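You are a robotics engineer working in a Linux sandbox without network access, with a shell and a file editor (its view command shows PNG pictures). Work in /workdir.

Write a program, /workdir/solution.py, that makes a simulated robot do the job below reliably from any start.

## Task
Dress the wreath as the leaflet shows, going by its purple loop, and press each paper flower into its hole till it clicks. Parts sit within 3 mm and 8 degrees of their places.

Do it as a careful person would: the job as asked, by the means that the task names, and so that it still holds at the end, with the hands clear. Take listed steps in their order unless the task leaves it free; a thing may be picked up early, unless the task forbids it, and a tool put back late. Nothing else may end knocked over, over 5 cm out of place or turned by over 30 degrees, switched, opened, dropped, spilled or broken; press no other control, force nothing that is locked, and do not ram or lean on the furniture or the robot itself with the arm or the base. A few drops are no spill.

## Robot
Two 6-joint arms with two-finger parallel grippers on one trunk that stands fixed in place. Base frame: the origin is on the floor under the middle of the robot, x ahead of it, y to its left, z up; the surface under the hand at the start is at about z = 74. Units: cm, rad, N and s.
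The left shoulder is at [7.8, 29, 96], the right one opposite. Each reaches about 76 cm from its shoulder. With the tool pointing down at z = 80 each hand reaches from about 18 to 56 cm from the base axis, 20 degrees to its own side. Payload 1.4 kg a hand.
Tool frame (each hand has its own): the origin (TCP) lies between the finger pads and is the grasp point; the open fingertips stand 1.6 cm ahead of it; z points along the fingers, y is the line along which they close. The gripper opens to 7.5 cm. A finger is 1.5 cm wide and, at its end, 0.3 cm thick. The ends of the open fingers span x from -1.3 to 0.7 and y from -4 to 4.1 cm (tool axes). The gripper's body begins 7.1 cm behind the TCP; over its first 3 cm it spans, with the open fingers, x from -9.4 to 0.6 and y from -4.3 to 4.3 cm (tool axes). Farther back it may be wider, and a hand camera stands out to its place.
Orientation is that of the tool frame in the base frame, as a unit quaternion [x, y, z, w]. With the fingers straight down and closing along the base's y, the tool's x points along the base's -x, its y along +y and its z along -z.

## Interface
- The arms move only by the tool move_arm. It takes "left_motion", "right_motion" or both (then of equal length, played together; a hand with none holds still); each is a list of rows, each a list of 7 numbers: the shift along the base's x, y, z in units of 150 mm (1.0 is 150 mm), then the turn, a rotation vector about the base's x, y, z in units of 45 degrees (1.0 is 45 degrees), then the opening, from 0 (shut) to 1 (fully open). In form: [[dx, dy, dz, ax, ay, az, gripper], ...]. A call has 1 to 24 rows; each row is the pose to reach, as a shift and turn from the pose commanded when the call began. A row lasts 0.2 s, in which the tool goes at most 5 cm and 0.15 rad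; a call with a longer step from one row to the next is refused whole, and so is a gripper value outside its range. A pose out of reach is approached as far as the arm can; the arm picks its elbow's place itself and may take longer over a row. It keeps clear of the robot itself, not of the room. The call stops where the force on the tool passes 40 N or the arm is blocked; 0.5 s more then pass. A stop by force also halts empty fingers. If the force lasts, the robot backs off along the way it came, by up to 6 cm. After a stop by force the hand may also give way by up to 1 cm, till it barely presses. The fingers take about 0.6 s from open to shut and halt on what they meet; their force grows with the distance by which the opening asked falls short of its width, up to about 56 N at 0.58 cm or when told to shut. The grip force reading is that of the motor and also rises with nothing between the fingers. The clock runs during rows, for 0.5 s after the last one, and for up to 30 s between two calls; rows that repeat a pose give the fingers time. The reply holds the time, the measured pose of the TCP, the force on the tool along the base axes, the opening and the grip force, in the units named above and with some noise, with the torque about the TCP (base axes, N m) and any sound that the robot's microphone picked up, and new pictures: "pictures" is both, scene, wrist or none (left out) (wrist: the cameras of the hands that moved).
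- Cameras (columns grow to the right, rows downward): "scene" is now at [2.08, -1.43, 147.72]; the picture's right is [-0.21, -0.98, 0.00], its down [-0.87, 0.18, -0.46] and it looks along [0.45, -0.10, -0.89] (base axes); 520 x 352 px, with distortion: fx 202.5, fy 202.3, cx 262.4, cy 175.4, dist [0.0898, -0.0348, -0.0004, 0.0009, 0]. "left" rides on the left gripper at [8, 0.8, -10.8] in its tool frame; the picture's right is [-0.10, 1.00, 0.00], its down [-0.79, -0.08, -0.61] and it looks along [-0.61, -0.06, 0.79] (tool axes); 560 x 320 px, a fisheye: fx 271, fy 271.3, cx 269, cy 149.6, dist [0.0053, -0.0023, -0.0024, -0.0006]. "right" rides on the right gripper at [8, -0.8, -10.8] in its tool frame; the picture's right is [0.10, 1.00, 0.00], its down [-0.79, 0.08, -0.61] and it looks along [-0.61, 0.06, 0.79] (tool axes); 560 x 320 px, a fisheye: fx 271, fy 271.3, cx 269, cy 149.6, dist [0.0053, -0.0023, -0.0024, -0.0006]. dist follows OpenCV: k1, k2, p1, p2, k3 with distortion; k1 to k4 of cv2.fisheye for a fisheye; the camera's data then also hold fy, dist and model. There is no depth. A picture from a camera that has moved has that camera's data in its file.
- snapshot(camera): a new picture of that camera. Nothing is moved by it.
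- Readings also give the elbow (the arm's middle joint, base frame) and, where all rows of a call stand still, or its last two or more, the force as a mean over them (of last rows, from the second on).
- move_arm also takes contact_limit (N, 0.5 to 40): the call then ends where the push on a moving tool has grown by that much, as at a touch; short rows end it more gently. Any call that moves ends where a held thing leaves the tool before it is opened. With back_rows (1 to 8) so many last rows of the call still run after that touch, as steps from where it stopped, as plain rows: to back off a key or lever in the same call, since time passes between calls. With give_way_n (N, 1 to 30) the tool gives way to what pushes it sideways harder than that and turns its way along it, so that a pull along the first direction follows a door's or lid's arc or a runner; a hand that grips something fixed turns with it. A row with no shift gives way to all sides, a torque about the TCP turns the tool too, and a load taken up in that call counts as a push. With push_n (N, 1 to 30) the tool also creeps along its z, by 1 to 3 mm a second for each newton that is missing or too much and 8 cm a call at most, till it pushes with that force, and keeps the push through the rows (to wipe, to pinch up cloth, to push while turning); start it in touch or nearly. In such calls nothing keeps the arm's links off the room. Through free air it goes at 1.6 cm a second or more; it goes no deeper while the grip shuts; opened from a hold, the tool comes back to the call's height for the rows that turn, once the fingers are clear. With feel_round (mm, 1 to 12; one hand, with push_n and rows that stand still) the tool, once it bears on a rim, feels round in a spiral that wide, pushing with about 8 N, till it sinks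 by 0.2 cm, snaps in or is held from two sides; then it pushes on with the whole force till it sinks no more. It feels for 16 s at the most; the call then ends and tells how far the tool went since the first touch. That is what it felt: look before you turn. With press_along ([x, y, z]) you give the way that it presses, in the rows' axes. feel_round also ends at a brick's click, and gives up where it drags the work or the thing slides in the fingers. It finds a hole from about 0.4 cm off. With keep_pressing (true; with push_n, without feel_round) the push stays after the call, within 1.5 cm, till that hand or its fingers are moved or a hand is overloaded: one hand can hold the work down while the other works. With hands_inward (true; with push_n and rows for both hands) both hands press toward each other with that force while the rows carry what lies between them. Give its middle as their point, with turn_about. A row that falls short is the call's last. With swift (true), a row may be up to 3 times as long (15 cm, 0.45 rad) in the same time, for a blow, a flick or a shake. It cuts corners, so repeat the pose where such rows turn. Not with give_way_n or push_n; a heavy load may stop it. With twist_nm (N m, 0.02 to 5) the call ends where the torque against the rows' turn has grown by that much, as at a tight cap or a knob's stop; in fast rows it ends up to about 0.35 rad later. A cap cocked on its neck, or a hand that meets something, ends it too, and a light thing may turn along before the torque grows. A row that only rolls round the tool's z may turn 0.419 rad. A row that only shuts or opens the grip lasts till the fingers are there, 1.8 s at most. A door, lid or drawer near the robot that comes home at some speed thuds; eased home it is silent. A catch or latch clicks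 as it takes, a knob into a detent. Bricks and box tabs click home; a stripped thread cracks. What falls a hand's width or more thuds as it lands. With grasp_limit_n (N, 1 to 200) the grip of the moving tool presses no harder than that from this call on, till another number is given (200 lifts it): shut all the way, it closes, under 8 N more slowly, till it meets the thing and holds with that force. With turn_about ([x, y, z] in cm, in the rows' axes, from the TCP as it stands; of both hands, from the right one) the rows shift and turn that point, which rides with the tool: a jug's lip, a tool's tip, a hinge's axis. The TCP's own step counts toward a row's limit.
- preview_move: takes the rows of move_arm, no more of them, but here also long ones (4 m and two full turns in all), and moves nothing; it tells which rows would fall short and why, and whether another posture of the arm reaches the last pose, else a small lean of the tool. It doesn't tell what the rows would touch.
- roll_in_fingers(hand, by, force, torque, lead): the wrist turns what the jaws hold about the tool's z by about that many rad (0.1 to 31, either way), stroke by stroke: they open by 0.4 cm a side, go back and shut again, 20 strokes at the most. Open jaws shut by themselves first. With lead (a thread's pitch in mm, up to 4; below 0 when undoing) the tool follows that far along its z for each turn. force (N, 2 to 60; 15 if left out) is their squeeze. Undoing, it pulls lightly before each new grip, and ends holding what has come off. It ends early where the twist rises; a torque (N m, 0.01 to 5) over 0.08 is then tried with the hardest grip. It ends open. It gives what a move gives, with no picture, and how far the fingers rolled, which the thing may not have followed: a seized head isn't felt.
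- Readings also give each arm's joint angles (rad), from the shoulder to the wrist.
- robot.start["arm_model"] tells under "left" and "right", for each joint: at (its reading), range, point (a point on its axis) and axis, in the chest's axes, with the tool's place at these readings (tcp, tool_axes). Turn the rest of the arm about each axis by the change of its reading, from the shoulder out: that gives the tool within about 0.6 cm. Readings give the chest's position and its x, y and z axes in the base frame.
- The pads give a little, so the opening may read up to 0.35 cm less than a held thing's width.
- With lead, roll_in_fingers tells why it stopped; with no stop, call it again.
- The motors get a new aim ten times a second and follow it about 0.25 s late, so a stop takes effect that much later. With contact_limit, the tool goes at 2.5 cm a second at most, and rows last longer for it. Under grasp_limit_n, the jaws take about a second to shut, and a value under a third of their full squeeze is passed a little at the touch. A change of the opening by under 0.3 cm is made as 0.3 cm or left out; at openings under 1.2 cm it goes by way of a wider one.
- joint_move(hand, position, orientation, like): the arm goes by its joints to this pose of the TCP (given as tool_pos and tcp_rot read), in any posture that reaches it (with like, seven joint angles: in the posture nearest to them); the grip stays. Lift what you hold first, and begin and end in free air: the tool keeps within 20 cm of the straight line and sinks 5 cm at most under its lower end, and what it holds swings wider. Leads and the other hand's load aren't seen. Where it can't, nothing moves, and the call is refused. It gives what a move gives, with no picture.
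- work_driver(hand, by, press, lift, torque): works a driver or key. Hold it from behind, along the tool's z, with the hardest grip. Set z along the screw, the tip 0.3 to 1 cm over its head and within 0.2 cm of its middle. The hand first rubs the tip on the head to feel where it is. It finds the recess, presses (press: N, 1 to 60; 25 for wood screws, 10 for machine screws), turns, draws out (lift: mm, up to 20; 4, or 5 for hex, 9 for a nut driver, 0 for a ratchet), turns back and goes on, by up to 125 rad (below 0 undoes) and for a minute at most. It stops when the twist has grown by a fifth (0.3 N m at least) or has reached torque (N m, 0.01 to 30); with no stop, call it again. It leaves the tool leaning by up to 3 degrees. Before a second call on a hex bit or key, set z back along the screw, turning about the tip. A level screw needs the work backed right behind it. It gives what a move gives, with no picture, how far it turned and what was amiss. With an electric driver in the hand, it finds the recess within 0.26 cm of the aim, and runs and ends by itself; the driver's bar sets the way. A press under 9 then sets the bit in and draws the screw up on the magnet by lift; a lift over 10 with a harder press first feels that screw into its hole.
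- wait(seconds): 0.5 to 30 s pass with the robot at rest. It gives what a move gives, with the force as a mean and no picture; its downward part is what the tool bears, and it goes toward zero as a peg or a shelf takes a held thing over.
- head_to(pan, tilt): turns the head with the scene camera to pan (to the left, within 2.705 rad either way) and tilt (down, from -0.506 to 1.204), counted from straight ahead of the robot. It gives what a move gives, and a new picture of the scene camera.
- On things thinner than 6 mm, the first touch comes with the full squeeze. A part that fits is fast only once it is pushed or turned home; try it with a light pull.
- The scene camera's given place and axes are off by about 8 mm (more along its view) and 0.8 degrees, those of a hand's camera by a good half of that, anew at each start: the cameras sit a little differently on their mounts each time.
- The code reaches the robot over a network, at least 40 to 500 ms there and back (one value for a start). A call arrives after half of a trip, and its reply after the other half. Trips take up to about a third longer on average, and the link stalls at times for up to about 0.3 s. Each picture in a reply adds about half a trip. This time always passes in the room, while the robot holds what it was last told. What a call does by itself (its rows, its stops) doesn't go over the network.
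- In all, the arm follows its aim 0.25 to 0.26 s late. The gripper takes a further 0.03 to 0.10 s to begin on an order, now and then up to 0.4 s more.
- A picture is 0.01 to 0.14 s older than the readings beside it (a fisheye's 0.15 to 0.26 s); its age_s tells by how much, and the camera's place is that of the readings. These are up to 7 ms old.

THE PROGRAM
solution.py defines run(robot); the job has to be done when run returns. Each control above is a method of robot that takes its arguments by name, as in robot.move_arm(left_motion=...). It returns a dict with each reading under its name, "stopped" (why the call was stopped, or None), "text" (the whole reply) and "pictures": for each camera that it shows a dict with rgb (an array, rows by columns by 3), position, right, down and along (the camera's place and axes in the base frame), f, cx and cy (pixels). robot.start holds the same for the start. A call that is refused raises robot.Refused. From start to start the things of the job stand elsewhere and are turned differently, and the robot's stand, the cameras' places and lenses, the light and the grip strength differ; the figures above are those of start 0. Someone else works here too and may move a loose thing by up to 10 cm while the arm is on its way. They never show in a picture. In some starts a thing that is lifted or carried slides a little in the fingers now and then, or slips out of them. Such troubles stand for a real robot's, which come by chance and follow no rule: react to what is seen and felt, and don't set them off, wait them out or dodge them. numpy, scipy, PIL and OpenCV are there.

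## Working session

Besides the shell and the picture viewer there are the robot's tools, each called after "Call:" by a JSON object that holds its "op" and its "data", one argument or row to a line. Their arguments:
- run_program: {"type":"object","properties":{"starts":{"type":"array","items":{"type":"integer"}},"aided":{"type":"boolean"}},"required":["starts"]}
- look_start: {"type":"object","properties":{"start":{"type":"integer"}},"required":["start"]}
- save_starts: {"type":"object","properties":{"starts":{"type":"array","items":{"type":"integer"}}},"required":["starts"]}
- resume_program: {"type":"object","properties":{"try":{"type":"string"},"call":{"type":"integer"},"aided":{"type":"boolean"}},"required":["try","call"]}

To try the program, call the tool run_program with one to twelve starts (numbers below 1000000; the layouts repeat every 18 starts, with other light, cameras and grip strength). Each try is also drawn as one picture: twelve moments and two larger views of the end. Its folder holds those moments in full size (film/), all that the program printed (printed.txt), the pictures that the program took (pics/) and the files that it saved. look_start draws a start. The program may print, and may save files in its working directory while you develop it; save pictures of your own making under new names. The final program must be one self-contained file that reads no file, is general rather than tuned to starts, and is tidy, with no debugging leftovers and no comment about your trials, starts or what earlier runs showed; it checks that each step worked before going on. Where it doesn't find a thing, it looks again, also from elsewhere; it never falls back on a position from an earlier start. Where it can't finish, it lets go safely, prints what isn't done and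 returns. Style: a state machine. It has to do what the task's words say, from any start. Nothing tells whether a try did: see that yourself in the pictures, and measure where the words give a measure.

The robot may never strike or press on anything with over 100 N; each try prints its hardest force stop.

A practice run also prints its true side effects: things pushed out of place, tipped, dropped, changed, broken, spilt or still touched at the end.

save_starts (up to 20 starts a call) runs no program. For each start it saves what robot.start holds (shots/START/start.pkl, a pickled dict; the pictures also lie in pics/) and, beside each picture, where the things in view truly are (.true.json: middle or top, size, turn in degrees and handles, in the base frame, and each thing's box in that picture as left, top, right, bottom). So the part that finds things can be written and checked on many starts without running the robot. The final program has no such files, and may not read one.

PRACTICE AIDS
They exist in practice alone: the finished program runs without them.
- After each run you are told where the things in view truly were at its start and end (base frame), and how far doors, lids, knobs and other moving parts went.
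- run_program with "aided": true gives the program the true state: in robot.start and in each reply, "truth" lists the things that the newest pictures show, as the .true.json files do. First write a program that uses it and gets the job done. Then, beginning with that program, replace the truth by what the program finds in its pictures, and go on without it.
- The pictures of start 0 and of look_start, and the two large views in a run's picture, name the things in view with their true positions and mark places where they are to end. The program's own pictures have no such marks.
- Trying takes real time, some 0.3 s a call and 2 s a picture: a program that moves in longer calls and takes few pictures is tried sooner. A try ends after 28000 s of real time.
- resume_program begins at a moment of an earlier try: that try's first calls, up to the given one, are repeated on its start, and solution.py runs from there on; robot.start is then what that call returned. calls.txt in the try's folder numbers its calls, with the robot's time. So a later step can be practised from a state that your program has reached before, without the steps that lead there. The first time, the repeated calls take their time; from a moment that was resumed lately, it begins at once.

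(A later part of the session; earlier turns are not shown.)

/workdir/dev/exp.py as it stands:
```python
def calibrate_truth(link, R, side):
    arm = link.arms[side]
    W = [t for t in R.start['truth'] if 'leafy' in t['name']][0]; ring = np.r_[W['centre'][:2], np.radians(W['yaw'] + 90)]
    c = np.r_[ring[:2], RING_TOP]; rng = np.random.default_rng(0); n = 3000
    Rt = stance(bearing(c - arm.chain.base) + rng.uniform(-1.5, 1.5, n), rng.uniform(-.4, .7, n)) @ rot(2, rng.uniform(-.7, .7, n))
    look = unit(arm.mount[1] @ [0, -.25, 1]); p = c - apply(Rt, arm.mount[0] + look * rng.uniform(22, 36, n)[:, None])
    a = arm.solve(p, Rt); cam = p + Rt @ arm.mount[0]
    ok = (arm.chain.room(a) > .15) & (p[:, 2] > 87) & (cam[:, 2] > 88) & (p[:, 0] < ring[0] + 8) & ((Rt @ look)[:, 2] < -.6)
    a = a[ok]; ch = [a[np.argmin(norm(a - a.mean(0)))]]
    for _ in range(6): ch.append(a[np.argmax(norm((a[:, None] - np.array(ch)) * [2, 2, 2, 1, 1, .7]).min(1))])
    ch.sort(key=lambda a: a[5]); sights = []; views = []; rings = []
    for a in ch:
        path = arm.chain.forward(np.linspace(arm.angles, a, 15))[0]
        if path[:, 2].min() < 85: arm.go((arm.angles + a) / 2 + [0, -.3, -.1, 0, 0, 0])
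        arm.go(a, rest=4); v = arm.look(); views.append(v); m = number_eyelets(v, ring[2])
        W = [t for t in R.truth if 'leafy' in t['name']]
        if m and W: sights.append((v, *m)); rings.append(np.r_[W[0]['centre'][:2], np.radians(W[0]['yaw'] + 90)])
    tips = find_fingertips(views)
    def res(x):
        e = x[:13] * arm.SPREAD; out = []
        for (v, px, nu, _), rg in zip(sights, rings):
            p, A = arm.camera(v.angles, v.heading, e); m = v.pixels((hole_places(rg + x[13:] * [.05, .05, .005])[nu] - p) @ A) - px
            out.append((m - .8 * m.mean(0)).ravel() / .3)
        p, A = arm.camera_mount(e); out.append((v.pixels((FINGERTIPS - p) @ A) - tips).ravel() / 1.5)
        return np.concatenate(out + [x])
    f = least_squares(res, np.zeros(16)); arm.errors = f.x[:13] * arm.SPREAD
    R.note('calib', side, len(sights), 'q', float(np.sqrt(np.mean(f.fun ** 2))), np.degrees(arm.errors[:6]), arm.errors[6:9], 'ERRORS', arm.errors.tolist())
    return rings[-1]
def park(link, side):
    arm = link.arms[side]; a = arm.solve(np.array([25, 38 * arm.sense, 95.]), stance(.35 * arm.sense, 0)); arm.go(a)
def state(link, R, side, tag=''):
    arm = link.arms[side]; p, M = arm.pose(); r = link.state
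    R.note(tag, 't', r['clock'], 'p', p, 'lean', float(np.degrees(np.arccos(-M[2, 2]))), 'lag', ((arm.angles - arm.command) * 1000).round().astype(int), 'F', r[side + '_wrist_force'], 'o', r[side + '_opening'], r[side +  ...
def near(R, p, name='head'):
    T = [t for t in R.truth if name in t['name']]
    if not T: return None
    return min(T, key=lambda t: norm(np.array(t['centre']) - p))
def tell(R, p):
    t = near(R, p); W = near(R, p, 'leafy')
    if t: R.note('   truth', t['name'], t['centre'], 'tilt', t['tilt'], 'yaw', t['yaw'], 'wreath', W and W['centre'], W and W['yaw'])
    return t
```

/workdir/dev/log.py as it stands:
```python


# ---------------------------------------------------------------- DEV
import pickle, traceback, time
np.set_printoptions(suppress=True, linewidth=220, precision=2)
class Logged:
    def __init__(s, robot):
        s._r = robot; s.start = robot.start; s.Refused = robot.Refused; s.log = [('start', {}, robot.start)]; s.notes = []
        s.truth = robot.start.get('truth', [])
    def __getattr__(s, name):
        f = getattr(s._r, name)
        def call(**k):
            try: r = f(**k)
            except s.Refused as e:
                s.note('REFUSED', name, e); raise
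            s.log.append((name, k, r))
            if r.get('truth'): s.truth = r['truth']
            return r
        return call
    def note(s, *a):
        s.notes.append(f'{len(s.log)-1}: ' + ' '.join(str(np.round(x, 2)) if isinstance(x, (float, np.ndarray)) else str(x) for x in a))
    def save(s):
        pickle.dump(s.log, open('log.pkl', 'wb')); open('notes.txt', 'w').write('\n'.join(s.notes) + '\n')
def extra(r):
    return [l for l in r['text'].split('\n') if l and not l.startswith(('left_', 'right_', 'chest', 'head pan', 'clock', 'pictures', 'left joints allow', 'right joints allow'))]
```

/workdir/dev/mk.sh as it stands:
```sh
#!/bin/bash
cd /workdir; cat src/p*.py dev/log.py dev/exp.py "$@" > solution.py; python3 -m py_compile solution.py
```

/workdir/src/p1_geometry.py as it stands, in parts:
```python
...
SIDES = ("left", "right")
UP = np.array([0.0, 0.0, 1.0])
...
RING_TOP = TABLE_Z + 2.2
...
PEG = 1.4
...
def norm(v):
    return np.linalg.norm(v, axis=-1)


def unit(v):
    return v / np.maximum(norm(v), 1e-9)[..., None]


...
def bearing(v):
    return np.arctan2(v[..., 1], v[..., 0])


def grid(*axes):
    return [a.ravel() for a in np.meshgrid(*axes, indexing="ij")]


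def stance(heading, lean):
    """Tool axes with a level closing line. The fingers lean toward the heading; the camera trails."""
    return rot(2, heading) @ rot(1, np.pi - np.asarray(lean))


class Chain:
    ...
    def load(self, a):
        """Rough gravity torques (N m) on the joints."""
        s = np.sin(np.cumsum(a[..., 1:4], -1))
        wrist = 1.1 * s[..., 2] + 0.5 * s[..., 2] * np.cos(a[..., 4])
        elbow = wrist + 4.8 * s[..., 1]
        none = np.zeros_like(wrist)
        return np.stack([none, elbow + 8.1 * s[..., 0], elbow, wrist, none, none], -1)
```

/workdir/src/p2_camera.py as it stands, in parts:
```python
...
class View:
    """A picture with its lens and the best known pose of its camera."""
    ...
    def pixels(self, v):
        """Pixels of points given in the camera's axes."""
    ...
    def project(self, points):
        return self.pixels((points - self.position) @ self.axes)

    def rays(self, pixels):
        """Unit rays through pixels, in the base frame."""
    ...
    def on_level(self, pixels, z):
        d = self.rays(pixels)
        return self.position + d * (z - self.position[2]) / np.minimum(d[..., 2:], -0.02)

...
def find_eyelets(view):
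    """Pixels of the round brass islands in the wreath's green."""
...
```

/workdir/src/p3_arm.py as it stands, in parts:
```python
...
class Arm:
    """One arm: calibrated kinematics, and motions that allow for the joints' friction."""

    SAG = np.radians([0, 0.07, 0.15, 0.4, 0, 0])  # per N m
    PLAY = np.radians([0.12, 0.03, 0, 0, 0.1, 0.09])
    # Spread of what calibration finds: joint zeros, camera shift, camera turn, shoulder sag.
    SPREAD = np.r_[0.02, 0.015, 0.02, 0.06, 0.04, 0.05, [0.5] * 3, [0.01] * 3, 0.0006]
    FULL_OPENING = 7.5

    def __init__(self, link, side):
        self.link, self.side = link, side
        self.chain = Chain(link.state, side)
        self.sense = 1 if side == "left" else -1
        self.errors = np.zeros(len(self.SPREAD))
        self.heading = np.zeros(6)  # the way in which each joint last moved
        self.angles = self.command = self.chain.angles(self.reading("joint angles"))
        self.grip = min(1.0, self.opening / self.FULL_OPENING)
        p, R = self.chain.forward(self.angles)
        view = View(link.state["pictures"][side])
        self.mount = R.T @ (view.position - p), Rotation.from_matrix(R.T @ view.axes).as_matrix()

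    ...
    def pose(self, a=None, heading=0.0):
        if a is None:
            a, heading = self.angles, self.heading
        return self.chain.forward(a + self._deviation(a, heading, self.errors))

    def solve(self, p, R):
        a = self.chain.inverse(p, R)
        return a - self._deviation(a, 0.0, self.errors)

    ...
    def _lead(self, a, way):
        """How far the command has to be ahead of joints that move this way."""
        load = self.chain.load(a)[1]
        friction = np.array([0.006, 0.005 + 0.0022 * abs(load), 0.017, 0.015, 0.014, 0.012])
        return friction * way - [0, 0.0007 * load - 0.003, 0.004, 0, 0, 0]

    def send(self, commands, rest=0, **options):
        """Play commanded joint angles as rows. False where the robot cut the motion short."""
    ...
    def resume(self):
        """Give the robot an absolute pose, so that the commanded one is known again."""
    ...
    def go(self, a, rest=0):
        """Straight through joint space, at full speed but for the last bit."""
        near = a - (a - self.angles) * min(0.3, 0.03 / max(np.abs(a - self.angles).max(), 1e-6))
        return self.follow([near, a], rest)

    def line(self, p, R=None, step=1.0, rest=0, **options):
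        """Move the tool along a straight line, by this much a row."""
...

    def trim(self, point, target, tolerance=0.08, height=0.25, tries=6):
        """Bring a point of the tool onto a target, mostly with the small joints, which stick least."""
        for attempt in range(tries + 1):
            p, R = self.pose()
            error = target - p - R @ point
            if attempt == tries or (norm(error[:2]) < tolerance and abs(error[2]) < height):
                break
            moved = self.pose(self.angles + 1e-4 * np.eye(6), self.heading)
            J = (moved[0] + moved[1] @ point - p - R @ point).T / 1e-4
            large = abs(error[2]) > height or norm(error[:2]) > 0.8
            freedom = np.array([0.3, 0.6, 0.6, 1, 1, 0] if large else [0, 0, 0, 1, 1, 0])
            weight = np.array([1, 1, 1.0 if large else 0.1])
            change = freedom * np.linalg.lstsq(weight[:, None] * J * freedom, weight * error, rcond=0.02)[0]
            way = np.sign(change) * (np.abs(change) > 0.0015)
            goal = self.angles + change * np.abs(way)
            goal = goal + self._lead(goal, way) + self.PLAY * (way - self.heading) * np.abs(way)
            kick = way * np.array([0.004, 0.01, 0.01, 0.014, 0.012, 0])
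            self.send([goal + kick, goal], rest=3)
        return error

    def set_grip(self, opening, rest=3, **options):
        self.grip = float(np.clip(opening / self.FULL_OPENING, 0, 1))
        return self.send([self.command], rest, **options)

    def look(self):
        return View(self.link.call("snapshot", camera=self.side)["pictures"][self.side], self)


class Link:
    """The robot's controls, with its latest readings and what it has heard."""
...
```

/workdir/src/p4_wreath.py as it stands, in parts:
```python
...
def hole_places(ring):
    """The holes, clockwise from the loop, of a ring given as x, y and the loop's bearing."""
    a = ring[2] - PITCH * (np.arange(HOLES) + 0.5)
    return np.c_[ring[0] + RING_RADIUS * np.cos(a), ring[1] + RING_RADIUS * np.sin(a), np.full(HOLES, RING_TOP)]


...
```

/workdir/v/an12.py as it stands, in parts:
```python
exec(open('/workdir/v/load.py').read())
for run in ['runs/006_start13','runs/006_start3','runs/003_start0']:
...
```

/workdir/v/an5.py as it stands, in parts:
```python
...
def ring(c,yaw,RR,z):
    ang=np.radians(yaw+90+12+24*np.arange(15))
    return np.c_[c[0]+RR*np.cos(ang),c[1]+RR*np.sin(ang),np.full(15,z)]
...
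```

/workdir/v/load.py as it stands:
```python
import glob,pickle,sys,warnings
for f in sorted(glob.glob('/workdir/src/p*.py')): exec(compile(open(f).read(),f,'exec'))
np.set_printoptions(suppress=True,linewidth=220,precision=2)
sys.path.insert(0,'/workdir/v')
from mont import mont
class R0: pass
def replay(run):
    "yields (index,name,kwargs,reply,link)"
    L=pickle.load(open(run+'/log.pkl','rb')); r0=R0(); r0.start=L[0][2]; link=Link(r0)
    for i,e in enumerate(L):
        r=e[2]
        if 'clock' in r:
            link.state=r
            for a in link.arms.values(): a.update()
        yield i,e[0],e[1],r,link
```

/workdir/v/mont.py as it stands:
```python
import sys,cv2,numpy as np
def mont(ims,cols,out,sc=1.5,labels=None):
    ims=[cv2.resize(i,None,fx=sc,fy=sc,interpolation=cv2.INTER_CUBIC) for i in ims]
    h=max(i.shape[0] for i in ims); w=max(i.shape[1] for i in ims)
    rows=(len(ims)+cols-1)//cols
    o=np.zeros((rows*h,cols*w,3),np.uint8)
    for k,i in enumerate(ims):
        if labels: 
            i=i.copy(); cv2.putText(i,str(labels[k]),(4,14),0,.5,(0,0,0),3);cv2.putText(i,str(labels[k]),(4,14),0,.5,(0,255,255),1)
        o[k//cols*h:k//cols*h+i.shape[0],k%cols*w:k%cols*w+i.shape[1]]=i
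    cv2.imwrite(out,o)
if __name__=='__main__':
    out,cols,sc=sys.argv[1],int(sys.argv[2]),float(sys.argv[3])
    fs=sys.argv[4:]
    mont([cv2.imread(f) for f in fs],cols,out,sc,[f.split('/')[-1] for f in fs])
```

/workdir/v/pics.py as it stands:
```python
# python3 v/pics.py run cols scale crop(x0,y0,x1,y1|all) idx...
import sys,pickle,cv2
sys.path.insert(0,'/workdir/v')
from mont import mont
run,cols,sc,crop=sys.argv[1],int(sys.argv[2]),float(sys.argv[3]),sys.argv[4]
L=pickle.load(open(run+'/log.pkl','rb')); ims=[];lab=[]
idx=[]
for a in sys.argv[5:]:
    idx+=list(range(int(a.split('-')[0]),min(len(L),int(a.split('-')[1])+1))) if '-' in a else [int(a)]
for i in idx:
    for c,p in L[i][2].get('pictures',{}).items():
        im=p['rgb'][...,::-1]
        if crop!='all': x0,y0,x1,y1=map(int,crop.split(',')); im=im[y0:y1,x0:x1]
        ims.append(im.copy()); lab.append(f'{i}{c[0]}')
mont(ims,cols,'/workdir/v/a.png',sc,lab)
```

Call:
{"op": "run_program", "data": {
  "starts": [12,7]
}}

```text
start 12: the program ran to its end; ended at 246 s after 150 calls; force stops 0; side effects: none; picture: runs/008_start12/film.png
truly, at the start (base frame, cm): leafy wreath ring middle [43.5, 2.1, 75.2], turned -90.0 degrees; peony head middle [61.6, 41.8, 76.5], turned -136.0 degrees; rose head middle [50.7, -38.6, 75.2], turned 137.0 degrees; chrysanthemum head middle [48.4, -17.7, 76.2], turned -115.0 degrees; hydrangea head middle [68.0, 22.7, 76.6], turned 85.0 degrees; rose head middle [62.5, -30.0, 75.2], turned 42.0 degrees; rose head middle [61.9, 33.0, 75.2], turned 101.0 degrees; peony head middle [26.3, -38.8, 76.5], turned 96.0 degrees; chrysanthemum head middle [53.8, 23.7, 76.2], turned -78.0 degrees; rose head middle [41.0, 40.8, 76.3], turned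 84.0 degrees; hydrangea head middle [25.0, -17.7, 76.6], turned 82.0 degrees; rose head middle [34.1, -18.3, 75.2], turned 7.0 degrees; chrysanthemum head middle [23.3, 40.3, 76.2], turned -75.0 degrees; peony head middle [36.1, -40.2, 76.5], turned 36.0 degrees; rose head middle [52.2, 46.0, 75.2], turned -11.0 degrees; chrysanthemum head middle [44.6, 22.1, 76.2], turned 127.0 degrees
truly, at the end (base frame, cm): leafy wreath ring middle [43.5, 2.1, 75.2], turned -90.0 degrees; peony head middle [61.6, 41.8, 76.5], turned -136.0 degrees; rose head middle [50.7, -38.6, 75.2], turned 137.0 degrees; chrysanthemum head middle [48.4, -17.7, 76.2], turned -115.0 degrees; hydrangea head middle [68.0, 22.7, 76.6], turned 85.0 degrees; rose head middle [62.5, -30.0, 75.2], turned 42.0 degrees; rose head middle [61.9, 33.0, 75.2], turned 101.0 degrees; peony head middle [26.3, -38.8, 76.5], turned 96.0 degrees; chrysanthemum head middle [53.8, 23.7, 76.2], turned -78.0 degrees; rose head middle [41.0, 40.8, 76.3], turned 84.0 degrees; hydrangea head middle [25.0, -17.7, 76.6], turned 82.0 degrees; rose head middle [34.1, -18.3, 75.2], turned 7.0 degrees; chrysanthemum head middle [23.3, 40.3, 76.2], turned -75.0 degrees; peony head middle [36.1, -40.2, 76.5], turned 36.0 degrees; rose head middle [52.2, 46.0, 75.2], turned -11.0 degrees; chrysanthemum head middle [44.6, 22.1, 76.2], turned 127.0 degrees

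start 7: the program ran to its end; ended at 290 s after 150 calls; force stops 0; side effects: none; picture: runs/008_start7/film.png
truly, at the start (base frame, cm): leafy wreath ring middle [47.6, -17.9, 75.2], turned -86.0 degrees; peony head middle [36.3, 26.0, 76.5], turned 107.0 degrees; rose head middle [56.4, -60.2, 75.2], turned -70.0 degrees; chrysanthemum head middle [40.6, -40.3, 77.0], turned 110.0 degrees; hydrangea head middle [66.8, 12.8, 76.6], turned -57.0 degrees; rose head middle [57.1, -39.5, 76.2], turned 52.0 degrees; rose head middle [47.0, 3.7, 76.2], turned -115.0 degrees; peony head middle [69.5, -46.6, 76.5], turned 5.0 degrees; chrysanthemum head middle [62.2, 3.4, 76.2], turned 116.0 degrees; rose head middle [28.8, 2.5, 75.2], turned -174.0 degrees; hydrangea head middle [40.2, -63.5, 76.6], turned -143.0 degrees; rose head middle [30.7, -46.2, 75.2], turned 118.0 degrees; chrysanthemum head middle [43.7, 20.8, 76.2], turned -179.0 degrees; peony head middle [68.8, -55.4, 76.5], turned 145.0 degrees; rose head middle [30.2, 14.7, 75.2], turned -120.0 degrees; chrysanthemum head middle [52.0, 25.8, 76.2], turned -15.0 degrees
truly, at the end (base frame, cm): leafy wreath ring middle [47.6, -17.9, 75.2], turned -86.0 degrees; peony head middle [36.3, 26.0, 76.5], turned 107.0 degrees; rose head middle [56.4, -60.2, 75.2], turned -70.0 degrees; chrysanthemum head middle [40.6, -40.3, 77.0], turned 110.0 degrees; hydrangea head middle [66.8, 12.8, 76.6], turned -57.0 degrees; rose head middle [57.1, -39.5, 76.2], turned 52.0 degrees; rose head middle [47.0, 3.7, 76.2], turned -115.0 degrees; peony head middle [69.5, -46.6, 76.5], turned 5.0 degrees; chrysanthemum head middle [62.2, 3.4, 76.2], turned 116.0 degrees; rose head middle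 [28.8, 2.5, 75.2], turned -174.0 degrees; hydrangea head middle [40.2, -63.5, 76.6], turned -143.0 degrees; rose head middle [30.7, -46.2, 75.2], turned 118.0 degrees; chrysanthemum head middle [43.7, 20.8, 76.2], turned -179.0 degrees; peony head middle [68.8, -55.4, 76.5], turned 145.0 degrees; rose head middle [30.2, 14.7, 75.2], turned -120.0 degrees; chrysanthemum head middle [52.0, 25.8, 76.2], turned -15.0 degrees
```

```bash
cd /workdir; python3 - <<'E'
import pickle,numpy as np
np.set_printoptions(suppress=True,linewidth=220,precision=1)
for s in (12,7):
    D=pickle.load(open(f'runs/008_start{s}/D.pkl','rb')); n=len(D)//2
    for part in (D[:n],D[n:]):
        print('start',s)
        for tag in ('A+','A-','B+','D'):
            E=np.array([(d[3]-d[2])*1000 for d in part if d[0]==tag]); M=np.array([(d[3]-d[1])*1000 for d in part if d[0]==tag]); G=np.array([d[2] for d in part if d[0]==tag])
            H=np.array([(d[3]-d[1])*1000 for d in part if d[0]==tag+'hold']); o=np.argsort(G[:,3]);o4=np.argsort(G[:,4])
            print(f'{tag:3s} J3',E[o,3].round().astype(int),'sd %.1f'%E[:,3].std(),'J4',E[o4,4].round().astype(int),'sd %.1f'%E[:,4].std(),'others moved',np.abs(M[:,[0,1,2,5]]).max(0).round(),'hold',H[:,3].round(),H[:,4].round())
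        J=[d for d in part if d[0][:2]=='J1']
        for k in range(3): print(J[8*k][0],np.array([(d[3]-d[1])[1]*1000 for d in J[8*k:8*k+8]]).round(),'others',np.array([np.abs(d[3]-d[1])*1000 for d in J[8*k:8*k+8]]).max(0).round())
E
```

```text
start 12
A+  J3 [ -5 -11  -4  -4  -5   4  -7  -4  -3] sd 3.7 J4 [ 0 -1  2  0  0 -1  1 -2  0] sd 1.1 others moved [2. 1. 2. 2.] hold [2. 1. 0.] [-1. -2. -2.]
A-  J3 [11  4  7  1  0  9  8  4  3] sd 3.6 J4 [-1  3  2 -2  2  1 -1  1  4] sd 1.9 others moved [2. 1. 2. 0.] hold [-2.  0.  0.] [0. 2. 0.]
B+  J3 [-4 -1 -5 -1 -6 -6 -2  0  3] sd 2.9 J4 [ 3 -2  3 -1  2 -1  1  1  1] sd 1.6 others moved [2. 0. 0. 0.] hold [-2.  0.  0.] [-2. -2. -2.]
D   J3 [ 2  2  2  4  5  9 -1  7  4] sd 2.9 J4 [ 2  0  2 -1  3  0  2  2  3] sd 1.5 others moved [2. 1. 0. 0.] hold [0. 0. 0.] [0. 0. 0.]
J1+ [ 1.  1.  3.  7. 12. 17. 17. 29.] others [ 2. 29.  2.  2.  2.  0.]
J1- [ -1.  -1.  -3.  -3. -10. -10. -19. -28.] others [ 2. 28.  2.  2.  2.  0.]
J1+ [ 2.  2.  2.  9.  9. 16. 23. 23.] others [ 2. 23.  0.  2.  2.  0.]
start 12
A+  J3 [-10  -7 -12 -17 -11 -12   4 -14  -6] sd 5.7 J4 [ 2  4  2 -1  6 -1 -2 -2  1] sd 2.6 others moved [2. 2. 4. 1.] hold [0. 2. 0.] [-2. -2. -1.]
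A-  J3 [ 6  0  6  2  7  9 -7 -5 -1] sd 5.4 J4 [ 1  2  1  2  4  0  2 -1  4] sd 1.7 others moved [2. 2. 3. 0.] hold [-2. -1.  0.] [4. 2. 2.]
B+  J3 [ -3 -11   0 -13   2  -1  -6   2  -7] sd 5.0 J4 [ 0  0 -5  0 -1 -1  2  1 -3] sd 2.1 others moved [2. 2. 2. 1.] hold [ 0.  0. -1.] [-4.  0. -2.]
D   J3 [-4  2 -2 -6 -3 -2 -7  0  2] sd 3.2 J4 [ 0  1 -1  0  3 -1 -1  0 -1] sd 1.1 others moved [2. 0. 1. 1.] hold [0. 0. 0.] [0. 0. 0.]
J1+ [ 0.  0.  0.  2.  2. 16. 19. 19.] others [ 2. 19.  2.  2.  2.  0.]
J1- [-2. -3. -3. -3. -3. -5. -7. -9.] others [2. 9. 4. 2. 0. 0.]
J1+ [ 2.  2.  4.  4.  6.  6.  9. 23.] others [ 1. 23.  3.  4.  2.  0.]
start 7
A+  J3 [-2  9 -2  1 -2  2  0 -1  0] sd 3.3 J4 [ 2  1  4  0  0  1 -1  5  2] sd 1.9 others moved [2. 2. 1. 2.] hold [0. 0. 0.] [-2. -2. -2.]
A-  J3 [9 6 0 4 2 7 6 2 1] sd 3.0 J4 [-3 -4  0 -4 -3 -1 -3 -3 -3] sd 1.1 others moved [1. 0. 1. 2.] hold [-2.  0.  0.] [2. 0. 0.]
B+  J3 [-4 -1  0 -4 -3  1 -7  0  3] sd 3.0 J4 [-1  0  3  1  4  1  5  1  3] sd 1.9 others moved [1. 0. 0. 2.] hold [0. 0. 0.] [-2. -2. -2.]
D   J3 [ 0  0  2  2 -4  1  2  0 -1] sd 1.7 J4 [ 2  0  2  3 -3  0  0 -1  4] sd 1.9 others moved [1. 0. 2. 0.] hold [0. 0. 0.] [0. 0. 0.]
J1+ [ 2.  2.  2.  7. 12. 16. 21. 26.] others [ 0. 26.  0.  0.  0.  0.]
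J1- [ -1.  -1.  -3.  -3.  -7. -10. -14. -26.] others [ 1. 26.  0.  0.  2.  0.]
J1+ [ 0.  2.  2.  5. 12. 18. 19. 21.] others [ 1. 21.  2.  0.  2.  0.]
start 7
A+  J3 [ -7   0  -7   1   1  -7  -5  -9 -12] sd 4.5 J4 [ 6  2  2  3  3  0  2 -2  4] sd 2.1 others moved [2. 2. 2. 1.] hold [ 0.  3. 10.] [-2. -2.  2.]
A-  J3 [-6  5  5  1  0  2  7  4 -1] sd 3.6 J4 [-3 -2 -3  0 -6 -6  0  1 -1] sd 2.5 others moved [2. 0. 0. 0.] hold [1. 0. 0.] [1. 2. 4.]
B+  J3 [ -3  -6 -11   2  -3  -3  -4   0  -9] sd 3.7 J4 [ 1 -1  3  4  4  2 -1  1  3] sd 1.7 others moved [2. 0. 0. 0.] hold [0. 0. 0.] [-1. -2. -1.]
D   J3 [-1 -6  3 -3  2  5 -4 -2  2] sd 3.5 J4 [ 0  1  0  0 -1 -1 -1  1  2] sd 1.1 others moved [2. 2. 2. 0.] hold [0. 0. 0.] [0. 0. 0.]
J1+ [ 2.  2.  2.  2.  7.  7. 11. 16.] others [ 2. 16.  2.  0.  2.  0.]
J1- [-2. -2. -2. -3. -3. -3. -5. -9.] others [2. 9. 2. 0. 2. 0.]
J1+ [ 2.  2.  4.  4.  6.  7.  7. 27.] others [ 1. 27.  2.  0.  2.  0.]
```

```bash
cd /workdir; python3 v/pics.py runs/007_start12 6 6 243,82,298,147 30 41 50 52 54 56 125 127 136 145 147 151
```

```text
(no output)
```

View /workdir/v/a.png

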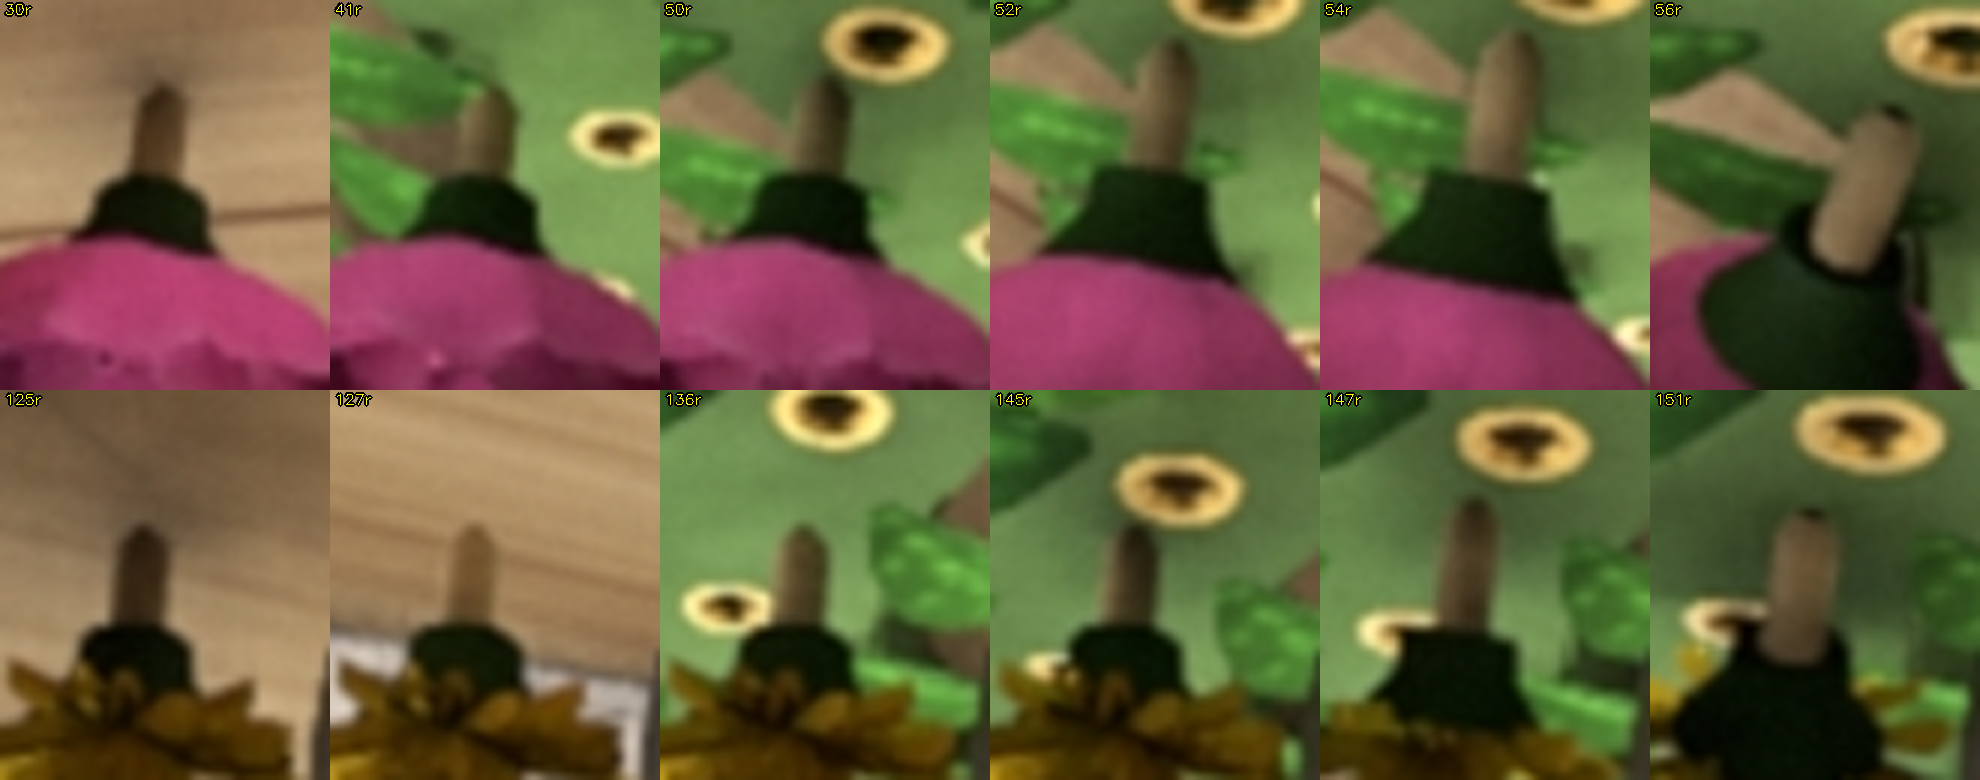

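```bash
cd /workdir; cat > v/an13.py <<'E'
exec(open('/workdir/v/load.py').read())
err=np.array(eval(open('runs/007_start12/notes.txt').readline().split('ERRORS')[1]))
tips={50:(243+(828-660)/6-.5,82+76/6-.5+.8),145:(243+(1136-990)/6-.5,82+(524-390)/6-.5+.8),30:(243+163/6-.5,82+84/6+.3),125:(243+143/6-.5,82+(524-390)/6+.3)}
for i,n,k,r,link in replay('runs/007_start12'):
    link.arms['right'].errors=err
    if i in tips:
        v=View(r['pictures']['right'],link.arms['right'])
        z=76.2 if i in(50,145) else 74
        print(i,'tip',v.on_level(np.array(tips[i]),z),'cam',v.position)
        if z>75: print(v.on_level(find_eyelets(v),76.2))
E
python3 v/an13.py
```

```text
30 tip [ 37.36 -40.55  74.  ] cam [ 23.33 -36.52  83.49]
50 tip [33.71  2.72 76.2 ] cam [25.22 -8.78 85.53]
[[36.31 -5.6  76.2 ]
 [40.15 -7.84 76.2 ]
 [33.71 -1.98 76.2 ]
 [44.58 -8.31 76.2 ]
 [48.83 -6.93 76.2 ]
 [52.2  -3.93 76.2 ]
 [54.14  0.13 76.2 ]
 [54.21  4.66 76.2 ]]
125 tip [ 49.52 -17.51  74.  ] cam [ 35.59 -22.19  83.04]
145 tip [45.39 -8.61 76.2 ] cam [ 33.23 -16.06  85.03]
[[36.33 -5.97 76.2 ]
 [33.75 -2.39 76.2 ]
 [40.12 -8.2  76.2 ]
 [32.86  1.93 76.2 ]
 [33.78  6.22 76.2 ]
 [36.4   9.79 76.2 ]
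 [35.88 12.01 76.2 ]
 [40.23 11.95 76.2 ]
 [52.03  7.99 76.2 ]]
```

```bash
cd /workdir; cat > src/p5_flowers.py <<'E'


# ---------------------------------------------------------------- flowers

# Profiles as (height over the peg's tip, radius).
PEG_PROFILE = np.array([[0, 0.12], [0.15, 0.21], [0.35, 0.27], [1.0, 0.27]])
COLLAR_PROFILE = np.array([[PEG, 0.58], [1.7, 0.6]])


def lathe(profile, tip, axis, count=16):
    """Points on the circles of a profile."""
    side = unit(np.cross(axis, np.eye(3)[np.argmin(np.abs(axis))]))
    a = np.arange(count)[:, None] * 2 * np.pi / count
    spokes = np.cos(a) * side + np.sin(a) * np.cross(axis, side)
    return (tip + profile[:, :1, None] * axis + profile[:, 1:, None] * spokes).reshape(-1, 3)


def outline(pixels, spacing=1.0):
    """Evenly spaced points round a convex hull, with their outward normals."""
    hull = cv2.convexHull(pixels.astype(np.float32))[:, 0]
    hull = np.vstack([hull, hull[:1]])
    run = np.r_[0, np.cumsum(norm(np.diff(hull, axis=0)))]
    at = np.arange(0, run[-1], spacing)
    points = np.c_[np.interp(at, run, hull[:, 0]), np.interp(at, run, hull[:, 1])]
    along = unit(np.roll(points, -1, 0) - np.roll(points, 1, 0))
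    return points, along[:, ::-1] * [1, -1]


def sample(image, pixels):
    flat = pixels.reshape(-1, pixels.shape[-2], 2).astype(np.float32)
    return cv2.remap(image, flat, None, cv2.INTER_LINEAR).reshape(pixels.shape[:-1] + image.shape[2:])


def locate_peg(view, tip, axis, reach=8):
    """Pixel of a peg's tip near where it is expected, from the edges of collar and peg, and their strength."""
    image = np.sqrt(cv2.GaussianBlur(view.rgb, (0, 0), 0.6))
    end, base = view.project(np.array([tip, tip + PEG * axis]))
    up = unit(base - end)

    def edges(profile):
        points, normals = outline(view.project(lathe(profile, tip, axis)))
        lower = normals @ up < 0.3
        return points[lower], normals[lower]

    def steps(points, normals):
        return sample(image, points + normals) - sample(image, points - normals)

    points, normals = edges(COLLAR_PROFILE)
    shifts = np.stack(grid(*[np.arange(-reach, reach + 0.1, 0.5)] * 2), -1)
    rise = steps(points + shifts[:, None], normals).mean(-1)
    shift = shifts[np.argmax(np.minimum(rise, 3).mean(1))]
    points, normals = edges(PEG_PROFILE)
    share = np.clip((base - points) @ up / norm(base - end), 0, 1)[:, None]
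    across, swing, along = grid(np.arange(-1.5, 1.6, 0.5), np.arange(-3, 3.1, 0.25), np.arange(-3, 3.1, 0.25))
    side = up[::-1] * [1, -1]
    moved = points + shift + (across[:, None, None] + swing[:, None, None] * share) * side + along[:, None, None] * share * up
    strength = np.minimum(norm(steps(moved, normals)), 3).mean(1)
    best = np.argmax(strength - 0.02 * across ** 2 - 0.003 * (swing ** 2 + along ** 2))
    return end + shift + (across[best] + swing[best]) * side + along[best] * up, base + shift, strength[best]
E
cat > v/an14.py <<'E'
exec(open('/workdir/v/load.py').read())
err=np.array(eval(open('runs/007_start12/notes.txt').readline().split('ERRORS')[1]))
ims=[];lab=[]; rng=np.random.default_rng(0)
for i,n,k,r,link in replay('runs/007_start12'):
    arm=link.arms['right']; arm.errors=err
    if i in (30,32,41,48,50,125,127,136,143,145):
        v=View(r['pictures']['right'],arm); p,R=arm.pose()
        if i in(30,125): tip=R.T@(v.on_level(np.array([270,96.3] if i==30 else [266.3,104.6]),74)-p); ax=R.T@UP
        im=cv2.resize(np.clip(v.rgb[82:147,243:298,::-1],0,255).astype(np.uint8),None,fx=6,fy=6,interpolation=cv2.INTER_CUBIC); out=[]
        for k in range(6):
            t=p+R@tip+rng.normal(0,.15,3); a=unit(R@ax+rng.normal(0,.05,3))
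            e,b,s=locate_peg(v,t,a); out.append([*e,*b,s])
            for q in(e,b): cv2.circle(im,tuple(((q-[243,82]+.5)*6).astype(int)),1,(0,0,255),-1)
        t=v.position+v.rays(e)*norm(p+R@tip-v.position)
        for pr in(PEG_PROFILE,COLLAR_PROFILE):
            for q in outline(v.project(lathe(pr,t,R@ax)))[0]: cv2.circle(im,tuple(((q-[243,82]+.5)*6).astype(int)),0,(255,255,0),-1)
        print(i,np.mean(out,0),np.std(out,0)); ims.append(im);lab.append(i)
mont(ims,5,'v/a.png',1,lab)
E
python3 v/an14.py
```

```text
30 [269.89  96.94 267.53 115.61   3.  ] [0.16 0.12 0.35 0.39 0.  ]
32 [269.27  96.57 267.3  115.51   2.69] [0.17 0.13 0.4  0.35 0.02]
41 [270.86  96.95 267.31 115.8    2.15] [0.92 0.61 0.36 0.33 0.06]
48 [271.03  97.9  267.46 115.65   1.63] [0.2  0.14 0.25 0.34 0.02]
50 [271.71  95.43 267.65 115.36   2.53] [0.61 0.32 0.33 0.27 0.1 ]
125 [266.87 106.   264.84 125.37   3.  ] [0.82 0.48 0.56 0.35 0.  ]
127 [266.92 105.16 264.97 124.6    2.16] [0.09 0.16 0.59 0.55 0.02]
136 [267.44 105.48 265.24 125.08   2.9 ] [0.08 0.11 0.17 0.42 0.01]
143 [267.64 105.45 265.05 125.08   2.87] [0.13 0.1  0.23 0.47 0.04]
145 [267.77 105.58 264.36 125.1    2.89] [0.06 0.18 0.55 0.38 0.03]
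```

View /workdir/v/a.png

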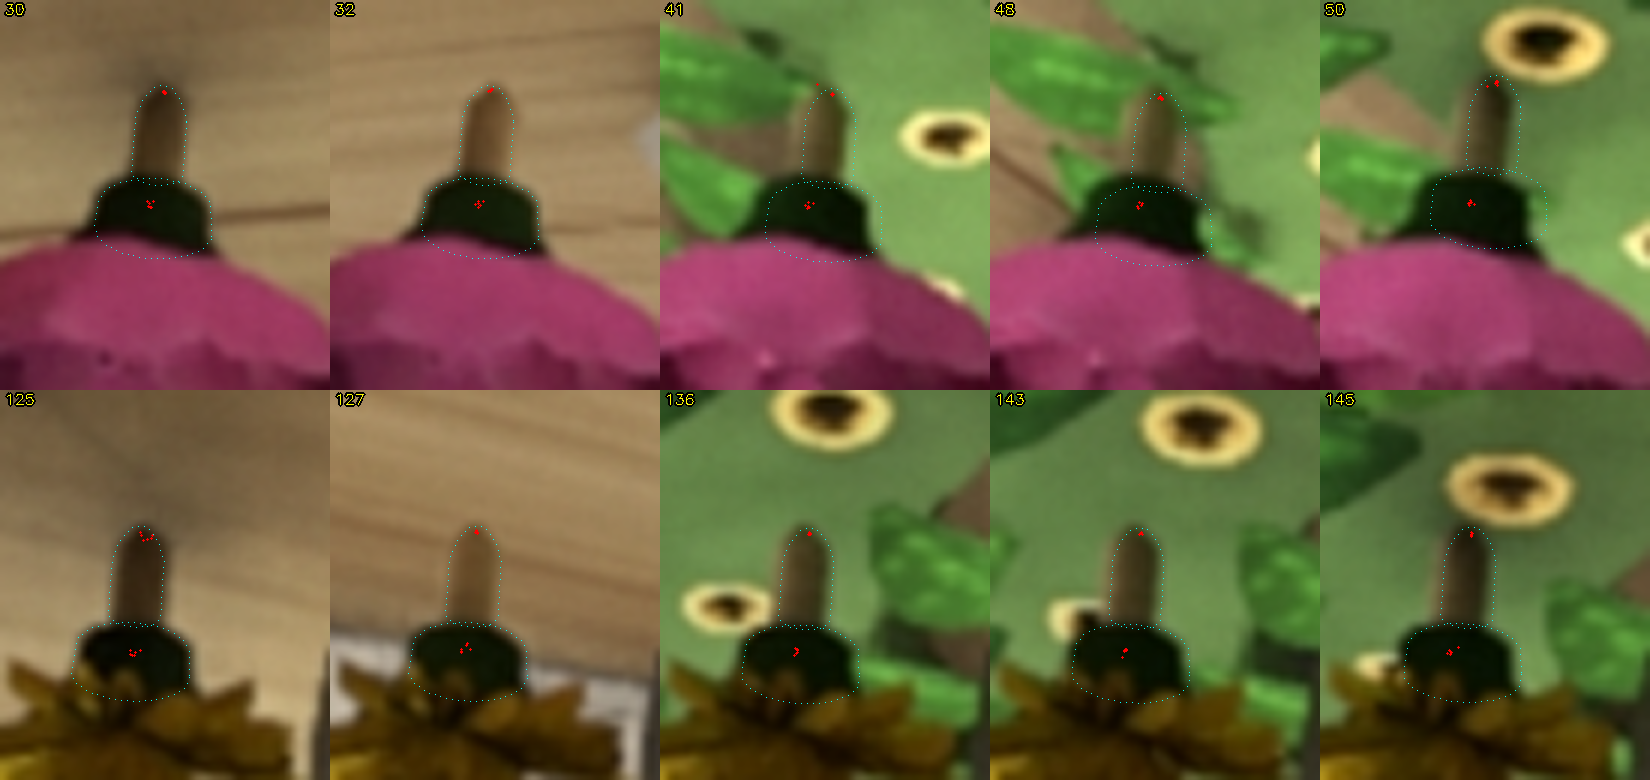

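```bash
cd /workdir; python3 - <<'E'
s=open('src/p5_flowers.py').read()
s=s.replace('''    image = np.sqrt(cv2.GaussianBlur(view.rgb, (0, 0), 0.6))
''','''    r, g, b = cv2.split(cv2.GaussianBlur(view.rgb, (0, 0), 0.6))
    image = np.dstack([np.sqrt(r + g + b) / 5, 10 * (g - r) / (g + r + 20)])
''').replace('''rise = steps(points + shifts[:, None], normals).mean(-1)
    shift = shifts[np.argmax(np.minimum(rise, 3).mean(1))]''','''shift = shifts[np.argmax(np.tanh(steps(points + shifts[:, None], normals)[..., 0]).mean(1))]''').replace('np.minimum(norm(steps(moved, normals)), 3).mean(1)','np.tanh(norm(steps(moved, normals))).mean(1)').replace('0.02 * across ** 2 - 0.003 *','0.01 * across ** 2 - 0.002 *')
open('src/p5_flowers.py','w').write(s)
s=open('src/p3_arm.py').read()
a=s.index('    def trim('); b=s.index('    def set_grip')
s=s[:a]+'''    def jacobian(self, point):
        """How a point of the tool moves with each joint, in cm per rad."""
        p, R = self.pose()
        moved = self.pose(self.angles + 1e-4 * np.eye(6), self.heading)
        return (moved[0] + moved[1] @ point - p - R @ point).T / 1e-4

    def land(self, change, tolerance, tries=7):
        """Turn the two wrist joints exactly. They stick, so each try backs off and comes in anew."""
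        goal = self.angles + change - self.PLAY * (self.heading - 1)
        bias = self.landing
        for _ in range(tries):
            off = np.abs(goal - self.angles) > tolerance
            off[[0, 1, 2, 5]] = False
            if not off.any():
                break
            rest = self.angles + self._lead(self.angles, 0)
            aim = np.where(off, goal + bias, rest)
            self.send([aim - 0.05 * off, aim - 0.05 * off, aim - 0.02 * off, aim - 0.008 * off, aim], rest=1)
            bias += 0.4 * off * np.clip(goal - self.angles, -0.008, 0.008)
        return goal - self.angles

    def press(self, point, forces, rest=0):
        """Command the joints so far ahead that a point of the tool, which cannot move, pushes with these forces."""
        J = self.jacobian(point) / 100
        return self.send([self.angles + force @ J / self.STIFFNESS for force in forces], rest)

'''+s[b:]
s=s.replace('''    FULL_OPENING = 7.5
''','''    STIFFNESS = np.array([80, 80, 80, 10, 10, 10.0])  # N m per rad
    FULL_OPENING = 7.5
''').replace('''        self.angles = self.command =''','''        self.landing = np.array([0, 0, 0, 0.017, 0.013, 0])  # how far short of their command the wrist joints stop
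        self.angles = self.command =''')
open('src/p3_arm.py','w').write(s)
s=open('dev/exp.py').read()
s=s.replace("np.r_[W['centre'][:2], np.radians(W['yaw'] + 90)]","true_ring(W)").replace("np.r_[W[0]['centre'][:2], np.radians(W[0]['yaw'] + 90)]","true_ring(W[0])")
s='''def true_ring(W):
    a = np.radians(W['yaw'] + 90); return np.array([W['centre'][0] - .9 * np.cos(a), W['centre'][1] - .9 * np.sin(a), a])
'''+s
open('dev/exp.py','w').write(s)
E
python3 v/an14.py
cat > dev/e6.py <<'E'
def run(robot):
    R = Logged(robot)
    try:
        link = Link(R)
        for s in SIDES: link.arms[s].resume(); park(link, s)
        T = [t for t in R.start['truth'] if 'head' in t['name']]; done = []
        for side in SIDES:
            arm = link.arms[side]; ring = calibrate_truth(link, R, side); used = []; n = 0
            for t in T:
                fp = np.array(t['centre']); d = fp - arm.chain.base; M = stance(bearing(d), np.radians(30)); cam = fp + M @ [8, 0, -10.8]
                if t['tilt'] or not 35 < norm(d[:2]) < 58 or t['name'] in used or n >= 2 or t in done or (fp[1] - ring[1]) * arm.sense < 0: continue
                if min(norm(np.array(u['centre'])[:2] - cam[:2]) for u in T) < 5.5: continue
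                used.append(t['name']); n += 1; done.append(t); foot, top = t['foot_top_z']
                g = np.r_[fp[:2], top - 1.3]; R.note('=====', side, t['name'], fp, foot)
                arm.set_grip(7.5, rest=0); arm.go(arm.solve(g + [0, 0, 9], M)); arm.line(g, M, step=1.5, rest=1)
                p, M1 = arm.pose(); ch = np.zeros(6); ch[3:5] = np.linalg.lstsq(arm.jacobian(np.zeros(3))[:2, 3:5], (g - p)[:2], rcond=None)[0]
                arm.land(ch, .004); state(link, R, side, 'down'); v = arm.look()
                arm.set_grip(0, rest=3, grasp_limit_n=200); state(link, R, side, 'grip'); v = arm.look(); t = tell(R, fp)
                p, M1 = arm.pose(); tip = np.r_[t['centre'][:2], foot]
                if foot < 74.1: px, _, q = locate_peg(v, tip, UP); tip2 = v.on_level(px, 74); R.note('tip seen - truth', tip2 - tip, q); tip = tip2
                tip = M1.T @ (tip - p); ax = M1.T @ UP; R.note('tip in tool', tip)
                arm.line(g + [0, 0, 9], M, step=2)
                W = near(R, p, 'leafy'); ring = true_ring(W) if W else ring
                Hs = hole_places(ring); k = np.argsort(np.abs(norm(Hs - arm.chain.base) - (44, 56)[n - 1]) + 3 * np.abs(Hs[:, 1] - ring[1] - 9 * arm.sense) / 9 + 99 * np.array([any(norm(h - u) < 6 for u in R.__dict__.setdefault('filled', [])) for h in Hs]))[0]
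                H = Hs[k]; R.filled.append(H); M = stance(bearing(H - arm.chain.base), np.radians(30))
                arm.go(arm.solve(H + [0, 0, 7] - M @ tip, M)); arm.line(H + [0, 0, 1] - M @ tip, M, step=1.5, rest=2); inside = False
                for attempt in range(4):
                    v = arm.look(); p, M1 = arm.pose(); W = near(R, p, 'leafy'); H = hole_places(true_ring(W))[k] if W else H
                    px, _, q = locate_peg(v, p + M1 @ tip, M1 @ ax); tip2 = M1.T @ (v.position + v.rays(px) * norm(p + M1 @ tip - v.position) - p)
                    E = v.on_level(find_eyelets(v), RING_TOP); e = E[np.argmin(norm(E - H))]
                    R.note('tip moved', tip2 - tip, q, 'eyelet-H', e - H); tip = tip2
                    if norm(e - H) < 1: H = e
                    for _ in range(2):
                        p, M1 = arm.pose(); J = arm.jacobian(tip); x = np.linalg.solve(J[:, [1, 3, 4]], H - [0, 0, .05] - p - M1 @ tip)
                        left = arm.land(np.array([0, 0, 0, x[1], x[2], 0]), .002)
                    R.note('landed', left[3:5] * 1000, 'height', float((p + M1 @ tip)[2] - RING_TOP)); state(link, R, side, 'aligned'); arm.look(); tell(R, H)
                    p, M1 = arm.pose(); J = arm.jacobian(tip); e1 = np.eye(6)[1]; goal = (RING_TOP - .5 - (p + M1 @ tip)[2]) / J[2, 1]
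                    a0 = arm.angles; arm.send([a0 + e1 * goal * f + arm._lead(a0, e1) for f in (0, .33, .66, 1)], rest=1)
                    state(link, R, side, 'stroke'); p, M1 = arm.pose(); R.note('tip - H', p + M1 @ tip - H, 'joints moved', (arm.angles - a0) * 1000, goal * 1000)
                    v = arm.look(); t = tell(R, H); inside = t['centre'][2] - t['size'][2] / 2 < RING_TOP - .22 and t['tilt'] < 15
                    if inside: break
                    px, _, q = locate_peg(v, p + M1 @ tip, M1 @ ax); tip2 = M1.T @ (v.on_level(px, RING_TOP) - p); R.note('touch: tip change', tip2 - tip); tip = tip2
                    a0 = arm.angles; arm.send([a0 - e1 * .025 + arm._lead(a0, -e1)] * 2, rest=2)
                if inside:
                    for f in (2, 4, 7, 10, 14, 18):
                        arm.press(tip, [np.array([0, 0, -f * u]) for u in (.8, 1)], rest=3); state(link, R, side, f'press {f}'); p, M1 = arm.pose(); R.note('tip - H', p + M1 @ tip - H); arm.look(); tell(R, H)
                        if 'click' in link.state['text']: break
                    arm.press(tip, [np.array([0, 0, -f * u]) for u in (.5, 0)], rest=1); state(link, R, side, 'eased')
                arm.set_grip(6.5); p, _ = arm.pose(); arm.line(p + [0, 0, 8], step=2, rest=2); arm.look(); tell(R, H)
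            park(link, side)
    except Exception: R.note(traceback.format_exc())
    finally: R.save()
E
dev/mk.sh dev/e6.py
```

```text
30 [269.8   97.08 267.7  115.69   0.69] [0.07 0.1  0.12 0.33 0.  ]
32 [269.67  97.01 267.55 115.76   0.59] [0.11 0.14 0.17 0.45 0.01]
41 [269.1   96.89 267.31 115.97   0.64] [0.18 0.07 0.36 0.16 0.01]
48 [269.3   96.64 267.38 115.56   0.67] [0.09 0.3  0.17 0.47 0.  ]
50 [270.43  95.17 267.73 115.28   0.66] [0.37 0.52 0.33 0.22 0.  ]
125 [266.74 105.78 265.   125.12   0.78] [0.12 0.1  0.28 0.35 0.  ]
127 [266.93 105.2  264.89 124.85   0.42] [0.16 0.29 0.42 0.47 0.  ]
136 [266.5  105.96 265.24 125.     0.78] [0.12 0.18 0.17 0.33 0.  ]
143 [266.42 106.01 264.96 125.16   0.75] [0.2  0.31 0.32 0.48 0.01]
145 [266.62 105.24 264.7  125.02   0.76] [0.19 0.56 0.41 0.46 0.  ]
```

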